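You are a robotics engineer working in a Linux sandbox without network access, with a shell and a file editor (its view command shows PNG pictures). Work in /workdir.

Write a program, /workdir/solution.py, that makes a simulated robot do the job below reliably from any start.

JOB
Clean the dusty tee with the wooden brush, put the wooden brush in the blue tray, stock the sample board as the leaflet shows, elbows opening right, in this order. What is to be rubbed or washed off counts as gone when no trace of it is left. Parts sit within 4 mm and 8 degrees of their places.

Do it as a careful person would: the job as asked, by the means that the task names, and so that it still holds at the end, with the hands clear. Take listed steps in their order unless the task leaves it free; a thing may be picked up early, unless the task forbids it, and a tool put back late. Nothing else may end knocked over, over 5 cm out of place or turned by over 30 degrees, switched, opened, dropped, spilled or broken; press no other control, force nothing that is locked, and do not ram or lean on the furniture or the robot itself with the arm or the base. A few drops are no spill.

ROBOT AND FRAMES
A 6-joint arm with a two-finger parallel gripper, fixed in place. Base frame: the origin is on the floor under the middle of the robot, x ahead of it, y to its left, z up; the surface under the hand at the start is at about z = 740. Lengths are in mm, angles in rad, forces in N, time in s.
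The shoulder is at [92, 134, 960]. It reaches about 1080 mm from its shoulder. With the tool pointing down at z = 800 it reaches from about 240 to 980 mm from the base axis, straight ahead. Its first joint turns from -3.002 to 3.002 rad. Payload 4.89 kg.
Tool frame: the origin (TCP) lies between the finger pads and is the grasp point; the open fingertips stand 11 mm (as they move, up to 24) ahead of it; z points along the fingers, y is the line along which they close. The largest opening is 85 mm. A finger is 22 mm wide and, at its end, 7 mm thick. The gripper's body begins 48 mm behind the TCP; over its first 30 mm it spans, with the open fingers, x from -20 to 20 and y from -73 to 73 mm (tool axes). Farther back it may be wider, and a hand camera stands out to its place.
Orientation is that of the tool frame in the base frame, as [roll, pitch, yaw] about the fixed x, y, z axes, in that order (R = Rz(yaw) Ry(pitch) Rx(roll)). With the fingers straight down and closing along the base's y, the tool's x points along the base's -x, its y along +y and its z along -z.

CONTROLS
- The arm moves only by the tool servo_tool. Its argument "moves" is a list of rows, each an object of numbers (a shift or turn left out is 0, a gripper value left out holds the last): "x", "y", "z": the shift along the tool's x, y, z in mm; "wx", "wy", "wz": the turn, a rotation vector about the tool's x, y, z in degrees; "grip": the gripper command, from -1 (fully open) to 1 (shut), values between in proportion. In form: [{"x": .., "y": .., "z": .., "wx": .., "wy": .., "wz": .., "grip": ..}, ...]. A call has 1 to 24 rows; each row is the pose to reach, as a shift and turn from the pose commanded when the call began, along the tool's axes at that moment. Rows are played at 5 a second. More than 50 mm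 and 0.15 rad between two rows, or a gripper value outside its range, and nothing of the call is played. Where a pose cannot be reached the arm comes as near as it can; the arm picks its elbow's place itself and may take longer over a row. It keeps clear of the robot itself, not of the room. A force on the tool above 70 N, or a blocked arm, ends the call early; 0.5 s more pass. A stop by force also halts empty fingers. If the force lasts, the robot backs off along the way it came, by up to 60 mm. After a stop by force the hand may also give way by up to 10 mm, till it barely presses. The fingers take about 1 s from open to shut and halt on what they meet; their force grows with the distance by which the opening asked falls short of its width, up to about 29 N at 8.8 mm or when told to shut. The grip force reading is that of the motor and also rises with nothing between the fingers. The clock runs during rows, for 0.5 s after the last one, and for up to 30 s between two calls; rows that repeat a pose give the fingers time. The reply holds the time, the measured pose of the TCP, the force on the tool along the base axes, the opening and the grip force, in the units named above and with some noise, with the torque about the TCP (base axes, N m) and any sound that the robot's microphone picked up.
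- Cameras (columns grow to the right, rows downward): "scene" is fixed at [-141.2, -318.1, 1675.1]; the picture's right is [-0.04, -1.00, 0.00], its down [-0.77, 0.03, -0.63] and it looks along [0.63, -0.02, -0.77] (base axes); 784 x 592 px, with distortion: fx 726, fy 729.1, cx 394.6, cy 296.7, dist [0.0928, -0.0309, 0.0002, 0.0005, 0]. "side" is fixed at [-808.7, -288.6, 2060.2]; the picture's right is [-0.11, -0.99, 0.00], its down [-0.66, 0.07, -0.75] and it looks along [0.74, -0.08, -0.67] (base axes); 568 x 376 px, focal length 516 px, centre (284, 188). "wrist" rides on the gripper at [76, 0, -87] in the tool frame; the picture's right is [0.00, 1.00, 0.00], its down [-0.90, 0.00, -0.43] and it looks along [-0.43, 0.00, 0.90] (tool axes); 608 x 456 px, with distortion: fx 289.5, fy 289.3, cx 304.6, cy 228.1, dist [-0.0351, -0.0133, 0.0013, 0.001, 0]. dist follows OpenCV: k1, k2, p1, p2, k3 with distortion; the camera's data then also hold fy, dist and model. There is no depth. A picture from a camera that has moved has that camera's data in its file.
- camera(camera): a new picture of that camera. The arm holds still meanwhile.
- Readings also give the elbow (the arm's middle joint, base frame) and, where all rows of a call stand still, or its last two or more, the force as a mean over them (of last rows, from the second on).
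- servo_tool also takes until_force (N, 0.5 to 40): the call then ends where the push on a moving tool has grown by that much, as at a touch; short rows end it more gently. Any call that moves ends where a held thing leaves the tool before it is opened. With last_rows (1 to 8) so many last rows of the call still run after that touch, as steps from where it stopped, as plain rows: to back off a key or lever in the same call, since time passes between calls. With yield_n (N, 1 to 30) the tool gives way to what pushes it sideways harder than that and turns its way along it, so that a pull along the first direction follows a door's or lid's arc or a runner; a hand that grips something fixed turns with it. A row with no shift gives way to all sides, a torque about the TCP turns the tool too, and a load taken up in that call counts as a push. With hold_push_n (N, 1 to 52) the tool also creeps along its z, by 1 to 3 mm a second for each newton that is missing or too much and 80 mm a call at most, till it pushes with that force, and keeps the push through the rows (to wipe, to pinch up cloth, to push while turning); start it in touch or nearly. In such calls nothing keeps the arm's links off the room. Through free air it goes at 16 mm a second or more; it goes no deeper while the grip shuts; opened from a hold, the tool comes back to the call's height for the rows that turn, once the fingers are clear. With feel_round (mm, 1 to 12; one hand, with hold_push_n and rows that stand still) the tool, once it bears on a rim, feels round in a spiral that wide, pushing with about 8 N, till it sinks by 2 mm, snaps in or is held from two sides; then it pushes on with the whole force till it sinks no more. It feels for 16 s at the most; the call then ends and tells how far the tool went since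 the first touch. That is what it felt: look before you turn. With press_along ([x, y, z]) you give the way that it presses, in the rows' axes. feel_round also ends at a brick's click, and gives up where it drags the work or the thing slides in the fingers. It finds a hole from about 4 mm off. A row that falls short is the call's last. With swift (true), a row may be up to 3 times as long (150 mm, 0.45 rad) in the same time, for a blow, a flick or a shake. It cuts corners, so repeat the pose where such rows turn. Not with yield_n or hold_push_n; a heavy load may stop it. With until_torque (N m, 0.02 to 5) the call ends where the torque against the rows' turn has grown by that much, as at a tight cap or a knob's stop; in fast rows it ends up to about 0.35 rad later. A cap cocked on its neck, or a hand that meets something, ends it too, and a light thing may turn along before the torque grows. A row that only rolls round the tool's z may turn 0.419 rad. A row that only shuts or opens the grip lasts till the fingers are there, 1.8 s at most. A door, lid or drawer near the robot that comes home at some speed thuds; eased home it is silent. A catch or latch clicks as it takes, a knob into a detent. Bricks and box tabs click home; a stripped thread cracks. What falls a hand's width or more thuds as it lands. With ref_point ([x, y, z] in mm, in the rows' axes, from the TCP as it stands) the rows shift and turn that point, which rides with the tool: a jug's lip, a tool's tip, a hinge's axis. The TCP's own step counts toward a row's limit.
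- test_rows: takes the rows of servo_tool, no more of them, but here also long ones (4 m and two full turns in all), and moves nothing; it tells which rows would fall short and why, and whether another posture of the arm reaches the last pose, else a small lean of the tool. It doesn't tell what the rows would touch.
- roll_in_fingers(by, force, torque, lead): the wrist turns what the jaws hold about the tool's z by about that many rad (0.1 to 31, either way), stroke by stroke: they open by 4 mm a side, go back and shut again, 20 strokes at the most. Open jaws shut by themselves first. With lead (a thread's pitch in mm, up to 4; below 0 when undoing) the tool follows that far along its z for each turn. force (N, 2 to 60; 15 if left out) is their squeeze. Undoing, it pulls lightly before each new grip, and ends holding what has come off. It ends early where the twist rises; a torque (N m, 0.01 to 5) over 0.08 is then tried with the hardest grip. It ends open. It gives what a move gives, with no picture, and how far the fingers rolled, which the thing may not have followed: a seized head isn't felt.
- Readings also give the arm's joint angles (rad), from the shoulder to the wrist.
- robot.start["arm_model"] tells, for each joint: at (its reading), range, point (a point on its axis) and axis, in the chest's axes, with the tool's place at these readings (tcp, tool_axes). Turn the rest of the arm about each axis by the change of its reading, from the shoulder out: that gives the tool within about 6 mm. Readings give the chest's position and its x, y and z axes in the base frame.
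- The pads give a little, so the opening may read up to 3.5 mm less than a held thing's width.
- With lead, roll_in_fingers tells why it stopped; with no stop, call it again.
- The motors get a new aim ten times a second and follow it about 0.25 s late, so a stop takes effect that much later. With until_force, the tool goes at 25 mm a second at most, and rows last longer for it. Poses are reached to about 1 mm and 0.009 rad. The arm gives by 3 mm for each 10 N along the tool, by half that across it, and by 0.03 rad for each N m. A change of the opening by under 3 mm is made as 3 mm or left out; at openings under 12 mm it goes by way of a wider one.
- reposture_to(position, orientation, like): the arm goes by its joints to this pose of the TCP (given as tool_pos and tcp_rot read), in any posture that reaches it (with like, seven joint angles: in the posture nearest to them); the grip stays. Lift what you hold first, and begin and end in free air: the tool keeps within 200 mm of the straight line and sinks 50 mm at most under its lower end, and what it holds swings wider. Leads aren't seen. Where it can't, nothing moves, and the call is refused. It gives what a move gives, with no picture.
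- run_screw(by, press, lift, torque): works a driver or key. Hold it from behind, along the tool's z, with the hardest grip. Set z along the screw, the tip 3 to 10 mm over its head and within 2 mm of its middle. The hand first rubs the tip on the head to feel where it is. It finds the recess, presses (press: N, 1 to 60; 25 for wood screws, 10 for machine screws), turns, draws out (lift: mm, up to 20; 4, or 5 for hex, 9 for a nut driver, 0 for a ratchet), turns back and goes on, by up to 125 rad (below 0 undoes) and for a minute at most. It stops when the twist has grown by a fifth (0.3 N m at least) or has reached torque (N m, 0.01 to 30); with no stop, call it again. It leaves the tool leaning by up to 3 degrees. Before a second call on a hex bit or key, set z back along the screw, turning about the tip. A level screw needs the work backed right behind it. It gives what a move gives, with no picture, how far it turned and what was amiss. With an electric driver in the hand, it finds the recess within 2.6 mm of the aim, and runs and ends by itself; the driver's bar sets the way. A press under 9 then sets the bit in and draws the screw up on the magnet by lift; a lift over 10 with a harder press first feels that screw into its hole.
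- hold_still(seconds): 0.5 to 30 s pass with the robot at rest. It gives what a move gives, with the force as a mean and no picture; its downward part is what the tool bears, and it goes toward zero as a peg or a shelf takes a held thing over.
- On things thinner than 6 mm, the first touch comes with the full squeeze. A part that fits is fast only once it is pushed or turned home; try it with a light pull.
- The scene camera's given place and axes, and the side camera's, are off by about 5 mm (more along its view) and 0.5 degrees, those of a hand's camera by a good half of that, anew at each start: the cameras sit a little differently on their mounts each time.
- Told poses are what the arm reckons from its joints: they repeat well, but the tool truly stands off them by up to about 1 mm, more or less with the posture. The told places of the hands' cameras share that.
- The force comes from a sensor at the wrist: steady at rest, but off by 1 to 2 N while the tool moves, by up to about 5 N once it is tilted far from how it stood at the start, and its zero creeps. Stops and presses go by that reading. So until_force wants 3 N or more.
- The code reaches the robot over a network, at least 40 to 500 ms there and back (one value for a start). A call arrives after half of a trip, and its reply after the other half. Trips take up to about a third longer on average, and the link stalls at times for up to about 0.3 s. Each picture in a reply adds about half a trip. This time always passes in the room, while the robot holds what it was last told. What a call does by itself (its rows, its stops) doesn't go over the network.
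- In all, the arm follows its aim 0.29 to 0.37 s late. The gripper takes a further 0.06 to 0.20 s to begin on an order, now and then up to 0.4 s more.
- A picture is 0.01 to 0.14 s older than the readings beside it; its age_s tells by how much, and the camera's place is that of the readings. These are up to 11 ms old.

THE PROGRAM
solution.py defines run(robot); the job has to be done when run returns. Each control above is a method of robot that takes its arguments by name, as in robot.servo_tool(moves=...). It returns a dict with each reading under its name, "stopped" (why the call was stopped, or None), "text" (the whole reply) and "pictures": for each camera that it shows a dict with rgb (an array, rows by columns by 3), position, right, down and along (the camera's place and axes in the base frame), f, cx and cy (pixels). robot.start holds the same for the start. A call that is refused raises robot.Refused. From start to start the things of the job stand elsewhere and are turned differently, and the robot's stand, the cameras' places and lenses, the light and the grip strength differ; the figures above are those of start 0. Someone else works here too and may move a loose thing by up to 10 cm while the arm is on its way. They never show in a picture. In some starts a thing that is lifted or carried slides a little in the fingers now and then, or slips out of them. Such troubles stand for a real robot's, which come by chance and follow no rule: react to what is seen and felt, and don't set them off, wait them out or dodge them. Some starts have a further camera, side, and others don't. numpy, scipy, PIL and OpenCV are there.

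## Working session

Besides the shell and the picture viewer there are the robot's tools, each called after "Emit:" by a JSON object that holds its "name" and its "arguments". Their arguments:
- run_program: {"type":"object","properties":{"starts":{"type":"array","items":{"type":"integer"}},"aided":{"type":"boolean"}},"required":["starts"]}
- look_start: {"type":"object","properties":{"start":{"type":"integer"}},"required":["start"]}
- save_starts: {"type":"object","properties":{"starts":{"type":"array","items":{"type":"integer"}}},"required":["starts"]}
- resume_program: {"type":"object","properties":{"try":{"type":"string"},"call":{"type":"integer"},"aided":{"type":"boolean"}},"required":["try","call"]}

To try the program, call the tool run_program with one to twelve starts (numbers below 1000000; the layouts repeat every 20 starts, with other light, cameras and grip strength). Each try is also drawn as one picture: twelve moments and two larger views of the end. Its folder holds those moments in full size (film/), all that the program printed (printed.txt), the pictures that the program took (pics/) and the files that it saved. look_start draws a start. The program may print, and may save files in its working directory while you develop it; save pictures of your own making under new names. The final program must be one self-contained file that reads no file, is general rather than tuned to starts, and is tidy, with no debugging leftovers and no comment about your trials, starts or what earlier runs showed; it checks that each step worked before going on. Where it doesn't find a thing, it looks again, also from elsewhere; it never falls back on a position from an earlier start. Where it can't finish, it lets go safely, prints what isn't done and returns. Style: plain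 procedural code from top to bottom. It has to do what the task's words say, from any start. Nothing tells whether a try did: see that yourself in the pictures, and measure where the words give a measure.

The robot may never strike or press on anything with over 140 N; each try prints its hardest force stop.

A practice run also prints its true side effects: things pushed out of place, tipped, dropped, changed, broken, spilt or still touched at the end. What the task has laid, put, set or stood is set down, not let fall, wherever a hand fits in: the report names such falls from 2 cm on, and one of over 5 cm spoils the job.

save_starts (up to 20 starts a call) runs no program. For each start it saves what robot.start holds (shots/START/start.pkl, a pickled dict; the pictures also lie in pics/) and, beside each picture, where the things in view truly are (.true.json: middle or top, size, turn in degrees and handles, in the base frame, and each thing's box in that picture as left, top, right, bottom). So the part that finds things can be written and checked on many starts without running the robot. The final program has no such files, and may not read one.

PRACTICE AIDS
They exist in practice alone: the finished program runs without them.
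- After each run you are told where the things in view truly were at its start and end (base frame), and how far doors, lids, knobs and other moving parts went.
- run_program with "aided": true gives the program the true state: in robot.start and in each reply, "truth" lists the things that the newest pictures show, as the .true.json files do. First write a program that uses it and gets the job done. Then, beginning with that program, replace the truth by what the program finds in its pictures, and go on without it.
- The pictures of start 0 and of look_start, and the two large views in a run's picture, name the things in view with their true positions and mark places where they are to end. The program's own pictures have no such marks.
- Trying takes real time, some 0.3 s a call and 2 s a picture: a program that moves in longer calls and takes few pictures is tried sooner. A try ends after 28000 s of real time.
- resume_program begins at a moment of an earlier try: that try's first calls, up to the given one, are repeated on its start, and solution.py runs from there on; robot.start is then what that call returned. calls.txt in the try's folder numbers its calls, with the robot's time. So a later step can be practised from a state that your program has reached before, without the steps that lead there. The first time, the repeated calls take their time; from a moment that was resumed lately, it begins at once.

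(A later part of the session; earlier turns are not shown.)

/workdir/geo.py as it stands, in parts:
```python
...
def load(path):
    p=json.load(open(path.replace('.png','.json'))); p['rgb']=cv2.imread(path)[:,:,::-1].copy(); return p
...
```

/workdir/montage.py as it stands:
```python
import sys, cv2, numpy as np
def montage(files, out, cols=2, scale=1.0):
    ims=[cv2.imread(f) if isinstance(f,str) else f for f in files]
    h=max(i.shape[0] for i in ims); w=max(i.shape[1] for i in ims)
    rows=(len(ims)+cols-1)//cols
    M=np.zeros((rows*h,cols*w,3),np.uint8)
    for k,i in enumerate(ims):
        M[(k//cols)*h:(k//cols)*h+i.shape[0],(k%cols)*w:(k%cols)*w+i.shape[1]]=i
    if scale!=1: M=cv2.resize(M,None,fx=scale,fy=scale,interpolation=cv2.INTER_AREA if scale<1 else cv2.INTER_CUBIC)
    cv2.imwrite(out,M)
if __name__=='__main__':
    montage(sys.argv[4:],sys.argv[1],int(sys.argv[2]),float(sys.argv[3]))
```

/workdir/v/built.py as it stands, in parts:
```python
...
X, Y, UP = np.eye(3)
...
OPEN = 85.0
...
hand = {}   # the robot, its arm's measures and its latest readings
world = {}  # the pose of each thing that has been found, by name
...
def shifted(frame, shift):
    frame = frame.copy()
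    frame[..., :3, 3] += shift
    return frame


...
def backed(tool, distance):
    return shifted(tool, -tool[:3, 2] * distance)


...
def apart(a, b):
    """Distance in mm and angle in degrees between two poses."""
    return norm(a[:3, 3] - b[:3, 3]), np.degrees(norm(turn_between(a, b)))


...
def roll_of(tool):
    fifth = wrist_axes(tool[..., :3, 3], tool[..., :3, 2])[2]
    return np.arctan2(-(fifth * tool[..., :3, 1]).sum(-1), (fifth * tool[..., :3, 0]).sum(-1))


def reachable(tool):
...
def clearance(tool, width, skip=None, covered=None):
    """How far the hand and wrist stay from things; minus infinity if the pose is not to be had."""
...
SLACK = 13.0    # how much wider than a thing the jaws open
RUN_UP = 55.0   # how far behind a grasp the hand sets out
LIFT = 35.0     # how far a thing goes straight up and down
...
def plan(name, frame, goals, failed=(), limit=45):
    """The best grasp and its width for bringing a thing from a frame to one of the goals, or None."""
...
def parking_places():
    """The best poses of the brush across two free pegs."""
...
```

```bash
cd /workdir && cat build.sh tail.py dev.py mkres.py; cat /tmp/p.py | head -30; ls runs | tail -8; ls runs/050*; ls runs/050*/* | head -40
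```

```text
#!/bin/sh
# build.sh [extra dev files]
cat src/*.py "$@" > solution.py && python -m py_compile solution.py


# ---- dev tail
import traceback as _tb, time as _time, pickle as _pk
_L = open("log.txt", "w")
_T = {"t": 0, "calls": 0, "pics": 0, "F": None}
def _say(*a):
    _L.write(f"[{_T['t']:.0f} c{_T['calls']} p{_T['pics']}] " + " ".join(str(x) for x in a) + "\n"); _L.flush()
def _f(F):
    k = 0 if abs(F[2,0]) < .7 else 2
    return f"{F[:3,3].round(1).tolist()} {'xyz'[k]}{heading(F[:3,k]):.1f} up{F[2,:3].round(2).tolist()}"
_STATES, _SNAPS = {}, []
def _state():
    import copy
    return copy.deepcopy((dict(world), {k: v for k, v in hand.items() if k != "robot"}))
_note = note
def note(reply):
    _T["t"] = reply.get("t", 0); _T["F"] = reply.get("ft_force")
    if reply.get("stopped"): _say("  stopped:", reply["stopped"].replace("the force on the tool changed by as much as was asked; the commanded pose now lies on the row's line, as far along as the tool got", "touch"), np.round(reply["ft_force"], 1).tolist(), "w", reply["grip_width"])
    return _note(reply)
class _Proxy:
    def __init__(s, r): s._r = r; s.start = r.start; s.Refused = r.Refused
    def __getattr__(s, k):
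        fn = getattr(s._r, k)
        def call(**kw):
            _STATES[_T["calls"]] = _state()
            _T["calls"] += 1; _T["pics"] += k == "camera"
            r = fn(**kw)
            if k == "camera":
                import sys
                fr, tags = sys._getframe(1), []
                while fr: tags.append(fr.f_code.co_name); fr = fr.f_back
                _SNAPS.append({"state": _state(), "tags": [t for t in tags if t != "w"], "truth": r.get("truth"), "call": _T["calls"], "t": r.get("t"), "way": _T.get("way")})
            return r
        return call
def _wrap(name, before=None, after=None):
    fn = globals()[name]
    def w(*a, **k):
        if before: _say(name, before(*a, **k))
        try: r = fn(*a, **k)
        except Trouble as e:
            if not getattr(e, "said", 0): _say("TROUBLE in", name, e); e.said = 1; print("TROUBLE", round(_T["t"]), name, e)
            raise
        if after: _say(name, "->", after(r, *a, **k))
        return r
    globals()[name] = w
_wrap("survey", None, lambda r, s: "; ".join(f"{n} {_f(F)}" for n, F in world.items()))
_wrap("locate", None, lambda r, n, *a: f"{n} {_f(world[n])}")
_wrap("take_stock", lambda *a: "", lambda r, *a: list(world))
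_wrap("pick", lambda n, g, w: f"{n} tilt {angle((world[n]@g)[:3,2],-UP):.0f} w {w}", lambda r, *a: f"w {hand['width']}")
_wrap("put", lambda *g: "", lambda r, *g: "")
_wrap("slide_on", None, lambda r, t: f"off {(hand['pose'][:3,3]-t[:3,3]).round(1)} w {hand['width']}")
_wrap("let_go", lambda: "")
_wrap("brush_socket", None, lambda r, *a: f"{r} {a} w {hand['width']}")
_wrap("brush_side", None, lambda r, *a: f"{r} {a} w {hand['width']}")
_wrap("feel", None, lambda r, g, s, f: f"left {r:.1f} F {np.round(_T['F'],1).tolist()}")
_wrap("dust_off", lambda j: _T.update(way=j["way"]) or j); _wrap("inspect", None, lambda r, *a: _f(world[TEE])); _wrap("shade_of", None, lambda r, *a: f"{r:.3f}"); _wrap("brush_marks", None, lambda r, *a: f"{r[0]:.1f} {r[1]-r[0]:.1f}")
_wrap("travel"); _wrap("bring")
_run = run
def run(robot):
    t0 = _time.time()
    try: _run(_Proxy(robot))
    except Exception: print(_tb.format_exc()[-150:]); _say(_tb.format_exc())
    print("end t", round(_T["t"]), "calls", _T["calls"], "pics", _T["pics"], "real", round(_time.time() - t0))
    _pk.dump(dict(world), open("world.pkl", "wb")); _pk.dump(_STATES, open("states.pkl", "wb")); _pk.dump(_SNAPS, open("snaps.pkl", "wb"))
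import glob, json, time, sys
import numpy as np, cv2
from geo import load, start
from montage import montage
src=''.join(open(f).read() for f in sorted(glob.glob('/workdir/src/*.py')))
exec(compile(src,'built','exec'))
open('/workdir/v/built.py','w').write(src)
def folder(s): return glob.glob(f'/workdir/runs/0[34][90]_start{s}')[0]
MOUNTS={}
def views_of(s,idx):
    fs=sorted(glob.glob(folder(s)+'/pics/*wrist.png'))[1:]
    if s not in MOUNTS:
        st=start(s); note(st); p=st['pictures']['wrist']; MOUNTS[s]=np.linalg.inv(hand['pose'])@pose(p['position'],p['along'],np.array(p['right']))
    out=[]
    for i in idx:
        if i>=len(fs): continue
        p=load(fs[i]); hand['pose']=pose(p['position'],p['along'],np.array(p['right']))@np.linalg.inv(MOUNTS[s]); hand['width']=85.
        out.append(take_in(p,True))
    return out
def truth_of(s): return json.load(open(folder(s)+'/seen.json'))
hand.update({'camera error':np.eye(4),'white':np.full(3,200.)})
def draw(views,things=None,out='v/a.png',cols=4,scale=.8):
    ims=[]
    for v in views:
        im=np.clip(v['rgb'][:,:,::-1],0,255).astype(np.uint8).copy()
        for n,F in (things or world).items():
            for c,p in SHAPES[n].items():
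                for q in project(v,apply(F,outline(p,F,v,np.ones_like(v['clear'])))): cv2.circle(im,(int(round(q[0])),int(round(q[1]))),0,(0,0,255),-1)
        ims.append(im)
    if out: montage(ims,out,cols,scale)
    return ims
def start_views(s):
    st=start(s); note(st); return [take_in(p,k=='wrist') for k,p in st['pictures'].items()]
def true_part(name,T):
    t=T[{'large tee':'large sample tee','large elbow':'large sample elbow','dusty tee':'dusty tee','coupler':'small sample coupler','small elbow':'small sample elbow'}[name]]
    return np.array(t['centre']),t['yaw']
def bbox_centre(name,F):
    P=np.vstack([q for p in SHAPES[name].values() for q in p]); return apply(F,(P.min(0)+P.max(0))[None]/2)[0]
import pickle
def run_views(run,idx,s=None):
    """views of an old run without snaps.pkl"""
    s=int(run.split('start')[1]); W=pickle.load(open('v/worlds.pkl','rb'))[s]; hand['camera error'],hand['white']=W[1],W[2]; hand['load']=None
    fs=sorted(glob.glob(f'runs/{run}/pics/*wrist.png'))[1:]
    st=start(s); note(st); measure_arm(st); p=st['pictures']['wrist']; M=np.linalg.inv(hand['pose'])@pose(p['position'],p['along'],np.array(p['right']))
    out=[]
    for i in idx:
        p=load(fs[i]); hand['pose']=pose(p['position'],p['along'],np.array(p['right']))@np.linalg.inv(M); hand['width']=85.
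        out.append(take_in(p,True))
    return out
_SN={}
def snaps(run):
    if run not in _SN: _SN[run]=pickle.load(open(f'/workdir/runs/{run}/snaps.pkl','rb')),sorted(glob.glob(f'/workdir/runs/{run}/pics/*wrist.png'))
    return _SN[run][0]
def replay(run,i):
    """view i of a run, with world and hand as they stood"""
    S=snaps(run); fs=_SN[run][1][-len(S):]; w,h=S[i]['state']; world.clear(); world.update(w); hand.update(h)
    return take_in(load(fs[i]),True)
def tagged(run,tag): return [i for i,s in enumerate(snaps(run)) if tag in s['tags'][:3]]
import sys,pickle,base64,glob,zlib
# mkres.py run expfile : builds solution.py = src + state of that run + experiment
from dev import *
run_,exp=sys.argv[1:3]
s=int(run_.split('start')[1])
if glob.glob(f'runs/{run_}/states.pkl'):
    S=pickle.load(open(f'runs/{run_}/states.pkl','rb')); w,h=S[int(sys.argv[3])]
else:
    W=pickle.load(open('v/worlds.pkl','rb'))[s]; st=start(s); note(st); measure_arm(st)
    hand.update({'camera error':W[1],'white':W[2],'load':None,'eye':np.array([76.,0,-87])}); h=dict(hand)
    w=dict(W[0]); w['board']=pickle.load(open(f'runs/{run_}/world.pkl','rb'))['board']; h['table']=np.array([f[:3,3] for f in w.values()])
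blob=base64.b64encode(zlib.compress(pickle.dumps((w,h))))
tail=open('tail.py').read()
pre=f'''
import pickle as _p, base64 as _b, zlib as _z
def restore(robot):
    w,h=_p.loads(_z.decompress(_b.b64decode({blob!r}))); world.update(w); hand.update(h); hand["robot"]=robot; note(robot.start)
'''
open('solution.py','w').write(src+pre+open(exp).read()+tail)
def sub(f,a,b):
    s=open(f).read(); assert s.count(a)==1,(f,a,s.count(a)); open(f,'w').write(s.replace(a,b))
def between(f,a,b,new):
    s=open(f).read(); i=s.index(a); j=s.index(b,i) if b else len(s); open(f,'w').write(s[:i]+new+s[j:])
e,f,g='src/e_find.py','src/f_handle.py','src/g_clean.py'
between(e,'def confirm_on_peg','def confirm(name','''def confirm_on_peg(name, views):
    """Notes how a part has turned, if the views show it still seated on its peg."""
    before, fits = seated(name, world[name]), []
    for spin in SPINS:
        frame, share, count = fit(name, spun(before, spin), views, PIVOT)
        if share > (0.55 if len(views) == 1 else 0.68) and count > 45:
            fits.append((share - abs(spin) / 2000, frame))
            if share > 0.85:
                break
    if fits:
        frame = max(fits, key=lambda entry: entry[0])[1]
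        world[name] = min(frame, frame @ TWINS[PARTS[name][0]], key=lambda twin: apart(twin, before)[1])
    return bool(fits)


''')
between(f,'''        for cost, x, width in ((0, -35''','''        return found''','''        for cost, x, width in ((0, 37, 40), (1.5, -35, 17.5), (3, -55, 19.5), (7, -22, 15)):
            rolls = (0, -15, 15, -30, 30) if x < 0 else (0, -10, 10)
            for pitch, roll, depth in block((0, -20, 20, -35, 35), rolls, (4, 7, 11, 15) if x < 0 else (4, 7, 11)):
                turn = Rotation.from_euler("yx", [pitch, roll], degrees=True)
                tip = X * x + turn.apply(-UP) * (depth - 6 * abs(np.sin(np.radians(pitch))))
                shallow = max(0, 13 - depth - 4 * (x > 0)) ** 2 / 14
                found += both_ways(cost + abs(roll) / 10 + shallow, tip, turn.apply(-UP), turn.apply(X), width)
''')
sub(f,'''    if feel(tool, 3, 5) > 3.5:
050_start110
050_start111
050_start112
050_start113
050_start114
050_start115
050_start117
050_start123
runs/050_start100:
calls.txt
film
film.png
log.txt
pics
printed.txt
snaps.pkl
solution.py
states.pkl
world.pkl

runs/050_start105:
calls.txt
film
film.png
log.txt
pics
printed.txt
snaps.pkl
solution.py
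states.pkl
world.pkl

runs/050_start107:
calls.txt
film
film.png
log.txt
pics
printed.txt
snaps.pkl
solution.py
states.pkl
world.pkl

runs/050_start108:
calls.txt
film
film.png
log.txt
pics
printed.txt
snaps.pkl
solution.py
states.pkl
world.pkl

runs/050_start110:
calls.txt
film
film.png
log.txt
pics
printed.txt
snaps.pkl
solution.py
states.pkl
world.pkl

runs/050_start111:
calls.txt
film
film.png
log.txt
pics
printed.txt
snaps.pkl
solution.py
states.pkl
world.pkl

runs/050_start112:
calls.txt
film
film.png
log.txt
pics
printed.txt
snaps.pkl
solution.py
states.pkl
world.pkl

runs/050_start113:
calls.txt
film
film.png
log.txt
pics
printed.txt
snaps.pkl
solution.py
states.pkl
world.pkl

runs/050_start114:
calls.txt
film
film.png
log.txt
pics
printed.txt
snaps.pkl
solution.py
states.pkl
world.pkl

runs/050_start115:
calls.txt
film
film.png
log.txt
pics
printed.txt
snaps.pkl
solution.py
states.pkl
world.pkl

runs/050_start117:
calls.txt
film
film.png
log.txt
pics
printed.txt
snaps.pkl
solution.py
states.pkl
world.pkl

runs/050_start123:
calls.txt
film
film.png
log.txt
pics
printed.txt
snaps.pkl
solution.py
states.pkl
world.pkl
runs/050_start100/calls.txt
runs/050_start100/film.png
runs/050_start100/log.txt
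runs/050_start100/printed.txt
runs/050_start100/snaps.pkl
runs/050_start100/solution.py
runs/050_start100/states.pkl
runs/050_start100/world.pkl
runs/050_start105/calls.txt
runs/050_start105/film.png
runs/050_start105/log.txt
runs/050_start105/printed.txt
runs/050_start105/snaps.pkl
runs/050_start105/solution.py
runs/050_start105/states.pkl
runs/050_start105/world.pkl
runs/050_start107/calls.txt
runs/050_start107/film.png
runs/050_start107/log.txt
runs/050_start107/printed.txt
runs/050_start107/snaps.pkl
runs/050_start107/solution.py
runs/050_start107/states.pkl
runs/050_start107/world.pkl
runs/050_start108/calls.txt
runs/050_start108/film.png
runs/050_start108/log.txt
runs/050_start108/printed.txt
runs/050_start108/snaps.pkl
runs/050_start108/solution.py
runs/050_start108/states.pkl
runs/050_start108/world.pkl
runs/050_start110/calls.txt
runs/050_start110/film.png
runs/050_start110/log.txt
runs/050_start110/printed.txt
runs/050_start110/snaps.pkl
runs/050_start110/solution.py
runs/050_start110/states.pkl
runs/050_start110/world.pkl
```

```bash
cd /workdir && cp -r src src_bak050 && tail -45 runs/050_start111/log.txt | cut -c1-230; cat runs/050_start111/printed.txt; cat slips.py; python slips.py runs/045* runs/046* runs/047* runs/050* | cut -c1-220
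```

```text
[182 c92 p28] inspect -> [644.0, -503.8, 791.1] z-138.4 up[-1.0, -0.0, -0.0]
[182 c92 p28] shade_of -> 0.097
[189 c95 p28] feel -> left 0.2 F [-0.3, 0.8, -0.1]
[194 c97 p28] feel -> left 0.7 F [0.3, 1.2, 0.1]
[210 c103 p28] brush_socket -> None (array([-0., -0., -1.]), 1) w 40.0
[212 c105 p29] brush_marks -> 39.4 60.9
[212 c105 p29] inspect -> [644.0, -503.8, 791.1] z-138.8 up[-1.0, -0.0, -0.0]
[212 c105 p29] shade_of -> 0.086
[219 c108 p29] feel -> left 1.2 F [0.1, 0.9, -0.2]
[223 c110 p29] feel -> left 0.5 F [0.6, 0.9, 0.2]
[239 c116 p29] brush_socket -> None (array([-0., -0., -1.]), 2) w 40.0
[241 c118 p30] brush_marks -> 39.5 60.8
[241 c118 p30] inspect -> [644.0, -503.8, 791.1] z-143.2 up[-1.0, 0.0, -0.0]
[241 c118 p30] shade_of -> 0.083
[241 c118 p30] put 
[248 c120 p30]   stopped: stopped in row 23: the held thing left the tool; the commanded pose is now the measured one [-0.1, 0.7, -0.1] w 0.0
[248 c120 p30] TROUBLE in travel the brush slipped
[248 c120 p30] let_go 
[276 c142 p39] take_stock 
[276 c142 p39] take_stock -> ['board', 'leaflet', 'tray', 'large tee', 'large elbow', 'dusty tee', 'small elbow', 'coupler', 'brush']
[288 c148 p42] locate -> brush [798.0, -474.6, 763.0] x113.8 up[0.19, -0.62, 0.76]
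[288 c148 p42] pick brush tilt 26 w 19.5
[301 c152 p43] feel -> left 0.5 F [-1.3, -0.1, -1.1]
[302 c153 p43] pick -> w 15.7
[302 c153 p43] put 
[302 c153 p43] TROUBLE in put no way to put the brush down
[302 c153 p43] let_go 
[304 c155 p43] put 
[312 c158 p43]   stopped: stopped in row 19: touch [-1.3, -0.6, 0.1] w 15.7
[312 c158 p43] feel -> left 1.7 F [-1.3, -0.6, 0.1]
[315 c160 p43] put -> 
[325 c167 p46] locate -> brush [799.6, -474.1, 764.7] x110.6 up[0.19, -0.7, 0.69]
[325 c167 p46] pick brush tilt 28 w 19.5
[338 c171 p47] feel -> left 0.5 F [-1.5, -0.2, -0.6]
[339 c172 p47] pick -> w 15.7
[339 c172 p47] put 
[346 c174 p47] TROUBLE in travel the brush slipped
[346 c174 p47] let_go 
[348 c176 p47] put 
[359 c179 p47]   stopped: stopped in row 19: touch [-1.4, -0.3, -0.4] w 9.5
[359 c179 p47] feel -> left 5.6 F [-1.4, -0.3, -0.4]
[362 c181 p47] put -> 
[372 c188 p50] locate -> brush [804.8, -480.3, 767.7] x110.0 up[0.24, -0.96, -0.12]
[372 c188 p50] TROUBLE in bring no way to take hold of the brush
[372 c188 p50] let_go 
TROUBLE 248 travel the brush slipped
TROUBLE 302 put no way to put the brush down
TROUBLE 346 travel the brush slipped
TROUBLE 372 bring no way to take hold of the brush
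Not done: cleaning the tee, putting the brush in the tray, stocking the board, the last check (no way to take hold of the brush).
end t 376 calls 190 pics 50 real 273
import re,sys,glob
for d in sys.argv[1:]:
    L=open(d+'/log.txt').read().split('\n'); T=lambda l:int(l[1:].split()[0])
    for i,l in enumerate(L):
        if 'slipped' in l and 'TROUBLE' in l:
            p=max(j for j in range(i) if re.search(r'\] pick \w',L[j])); m=[x.split('-> ')[1] for x in L[p:i] if 'brush_marks' in x]
            prev=[x for x in L[p:i] if 'stopped' not in x][-1]
            print(d[-8:],T(l),'since pick',T(l)-T([x for x in L[p:i] if 'pick ->' in x][0]),L[p].split('] ')[1][5:],'|',m[:1],m[-1:],'|',prev.split('] ')[1][:14],T(l)-T(prev),'s |',re.sub(r'.*stopped in (row \d+).*one (.*)',r'\1 \2',L[i-1])[:40])
_start12 68 since pick 4 brush tilt 2 w 18.5 | [] [] | put  4 s | row 13 [-0.1, 0.5, -0.2] w 0.0
_start12 126 since pick 5 brush tilt 29 w 16 | [] [] | put  5 s | row 17 [-0.1, -0.6, 0.8] w 0.0
_start12 782 since pick 342 brush tilt 45 w 40.0 | [] [] | feel -> left 0 4 s | row 10 [-2.3, 0.5, 1.7] w 0.0
_start12 833 since pick 1 brush tilt 5 w 18.5 | [] [] | put  1 s | row 3 [-0.2, 0.3, 0.1] w 0.0
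_start12 860 since pick 1 brush tilt 4 w 18.5 | [] [] | put  1 s | row 3 [-0.1, -0.3, -0.1] w 0.0
_start12 548 since pick 4 brush tilt 45 w 40.0 | [] [] | dust_off {'way 2 s | row 9 [1.9, 0.5, 0.7] w 0.0
start101 894 since pick 5 brush tilt 45 w 40.0 | [] [] | dust_off {'way 4 s | row 17 [0.3, 0.4, -0.5] w 3.7
start102 950 since pick 50 brush tilt 45 w 40.0 | ['38.4 61.2'] ['44.1 63.3'] | put  6 s | row 17 [-0.8, -0.3, 0.3] w 0.0
start103 629 since pick 3 brush tilt 45 w 40.0 | [] [] | dust_off {'way 2 s | row 3 [-2.1, -2.2, -1.0] w 4.3
start103 1033 since pick 3 brush tilt 0 w 17.5 | [] [] | put  3 s | row 4 [0.5, -0.7, 0.0] w 0.0
start106 240 since pick 70 brush tilt 45 w 40.0 | ['39.1 58.8'] ['39.1 62.8'] | brush_socket - 1 s | row 4 [0.9, -1.0, -0.1] w 6.7
start106 309 since pick 1 brush tilt 6 w 17.5 | [] [] | put  1 s | row 3 [0.6, 0.3, -0.3] w 0.0
start109 242 since pick 73 brush tilt 45 w 40.0 | ['37.8 55.9'] ['38.5 57.1'] | shade_of -> 0. 4 s | row 8 [-1.0, 0.8, 0.6] w 9.2
start109 737 since pick 76 brush tilt 45 w 40.0 | ['37.0 58.7'] ['40.8 59.2'] | put  6 s | row 1 [-1.7, 0.9, 2.3] w 0.0
start116 991 since pick 3 brush tilt 20 w 17.5 | [] [] | put  3 s | row 3 [0.2, 0.6, -1.1] w 0.0
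start111 248 since pick 105 brush tilt 45 w 40.0 | ['39.5 61.0'] ['39.5 60.8'] | put  7 s | row 23 [-0.1, 0.7, -0.1] w 0.0
start111 346 since pick 7 brush tilt 28 w 19.5 | [] [] | put  7 s | [339 c172 p47] put 
start113 711 since pick 85 brush tilt 45 w 40.0 | ['39.8 61.8'] ['39.0 64.2'] | brush_side ->  4 s | row 18 [-1.5, -0.1, -0.8] w 0.0
start114 542 since pick 64 brush tilt 45 w 40.0 | ['41.6 61.3'] ['46.6 63.0'] | put  12 s | row 21 [-0.3, -1.8, 0.0] w 5.2
```

View /workdir/runs/050_start111/film.png

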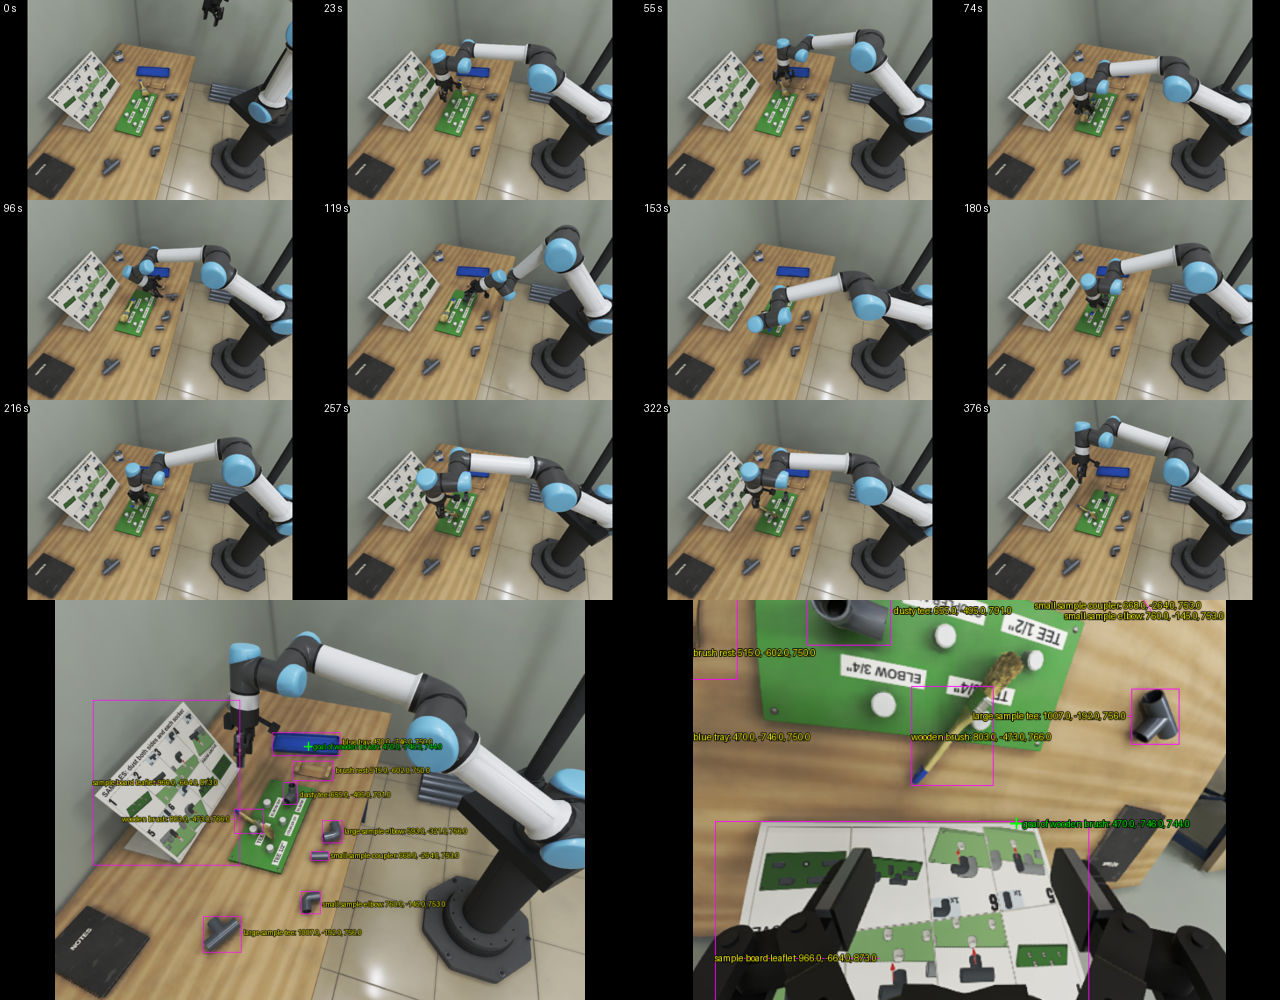

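```bash
cd /workdir && cat > /tmp/q.py <<'E'
from dev import *
S=pickle.load(open('runs/050_start111/states.pkl','rb'))
w,h=S[152]; world.update(w); hand.update(h); hand['load']=None
g=inv(world['brush'])@hand['pose']
goals=parking_places()
way=plan('brush',world['brush'],goals,(),25); print(way and (way[1],apart(way[0],g), Rotation.from_matrix(way[0][:3,:3]).as_euler('xyz',degrees=True)))
way=plan('brush',world['brush'],goals,(),70); print(way and (way[1],apart(way[0],g), Rotation.from_matrix(way[0][:3,:3]).as_euler('xyz',degrees=True)))
for gr,wd in ((way[0],way[1]),(g,15.7)):
    for goal in goals:
        tool=goal@gr
        print(wd,reachable(tool),roll_of(tool).round(2),[round(clearance(p,o,'brush',goal[:3,3]),1) for p,o in ((tool,wd),(tool,wd+SLACK),(backed(tool,25),wd+SLACK),(backed(tool,RUN_UP),OPEN),(shifted(tool,UP*LIFT),wd))])
E
PYTHONPATH=. python /tmp/q.py; cat plantest.py
```

```text
from dev import *
import pickle
W=pickle.load(open('v/worlds.pkl','rb'))
# kinematic stand-in for the robot: checks that every planning step finds a way
def fake_play(poses,**k): hand['pose']=poses[-1]; hand['rows']=hand.get('rows',0)+len(poses); return True
def fake_jaws(w):
    hand['width']=hand.get('want',27) if w==0 else min(w,85); return hand['width']
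play=fake_play
import dev; g=dev.__dict__
g['play']=fake_play; g['jaws']=fake_jaws; g['snapshot']=lambda:None; g['fit']=lambda n,f,*a:(f,1,999)
def loc(name):
    look_closely(name)
    if name in PARTS:
        for foot in map(peg_foot,PARTS):
            if norm((world[name][:3,3]-foot)[:2])<4: world[name][:3,3]=foot+UP*PARTS[name][2]; return
    if name=='brush' and world[name][2,3]>774: world[name][2,3]=778
g['locate']=loc; g['inspect']=lambda s:(travel(s),1)[1]; g['shade_of']=lambda *a:1
op=pick
def npick(name,grasp,width):
    hand['want']=width; t=world[name]@grasp; LOG.append(f"{name[:7]}:{angle(t[:3,2],-UP):.0f}a{awkwardness(name,t,width,world[name]):.0f}"); op(name,grasp,width)
g['pick']=npick
orl=release
def nrel():
    l=hand['load']; LOG[-1]+=f">{angle(hand['pose'][:3,2],-UP):.0f}a{awkwardness(l['name'],shifted(hand['pose'],UP*2),l['width'],hand['pose']@inv(l['grasp'])):.0f}"; orl(); LOG[-1]+=('' if world[l['name']][2,3]>770 or l['name']=='brush' else 'STAGE')
g['release']=nrel
olg=let_go
def nlg():
    import traceback; LOG.append('!!'+traceback.format_exc()[-700:]); olg()
g['let_go']=nlg
for s in map(int,sys.argv[1:]) if sys.argv[1:] else range(20):
    st=start(s); hand.update(load=None,rows=0); note(st); measure_arm(st); hand['eye']=np.array([76.,0,-87]); LOG=[]; t=time.time()
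    world.clear(); world.update(W[s][0]); hand['table']=np.array([f[:3,3] for f in world.values()])
    try:
        clean_tee(); stow_brush(); stock_board()
    except Trouble as e: LOG.append('TROUBLE '+str(e))
    print(s,' '.join(LOG),hand['rows'],f'{time.time()-t:.0f}s')Traceback (most recent call last):
  File "/tmp/q.py", line 1, in <module>
    from dev import *
  File "/workdir/dev.py", line 2, in <module>
    import numpy as np, cv2
ModuleNotFoundError: No module named 'cv2'
```

```bash
cd /workdir && echo $PYTHONPATH; PYTHONPATH=.:$PYTHONPATH python /tmp/q.py
```

```text
None
(19.5, (np.float64(0.5380932261348575), np.float64(0.6030137144769695)), array([ 144.82326222,  -29.78400984, -160.70465726]))
19.5 True 0.22 [np.float64(-1.2), np.float64(2.6), np.float64(17.8), np.float64(23.8), np.float64(26.4)]
19.5 False -1.42 [-inf, -inf, -inf, -inf, -inf]
15.7 True 0.2 [np.float64(-2.2), np.float64(0.7), np.float64(16.5), np.float64(23.6), np.float64(27.2)]
15.7 False -1.43 [-inf, -inf, -inf, -inf, -inf]
```

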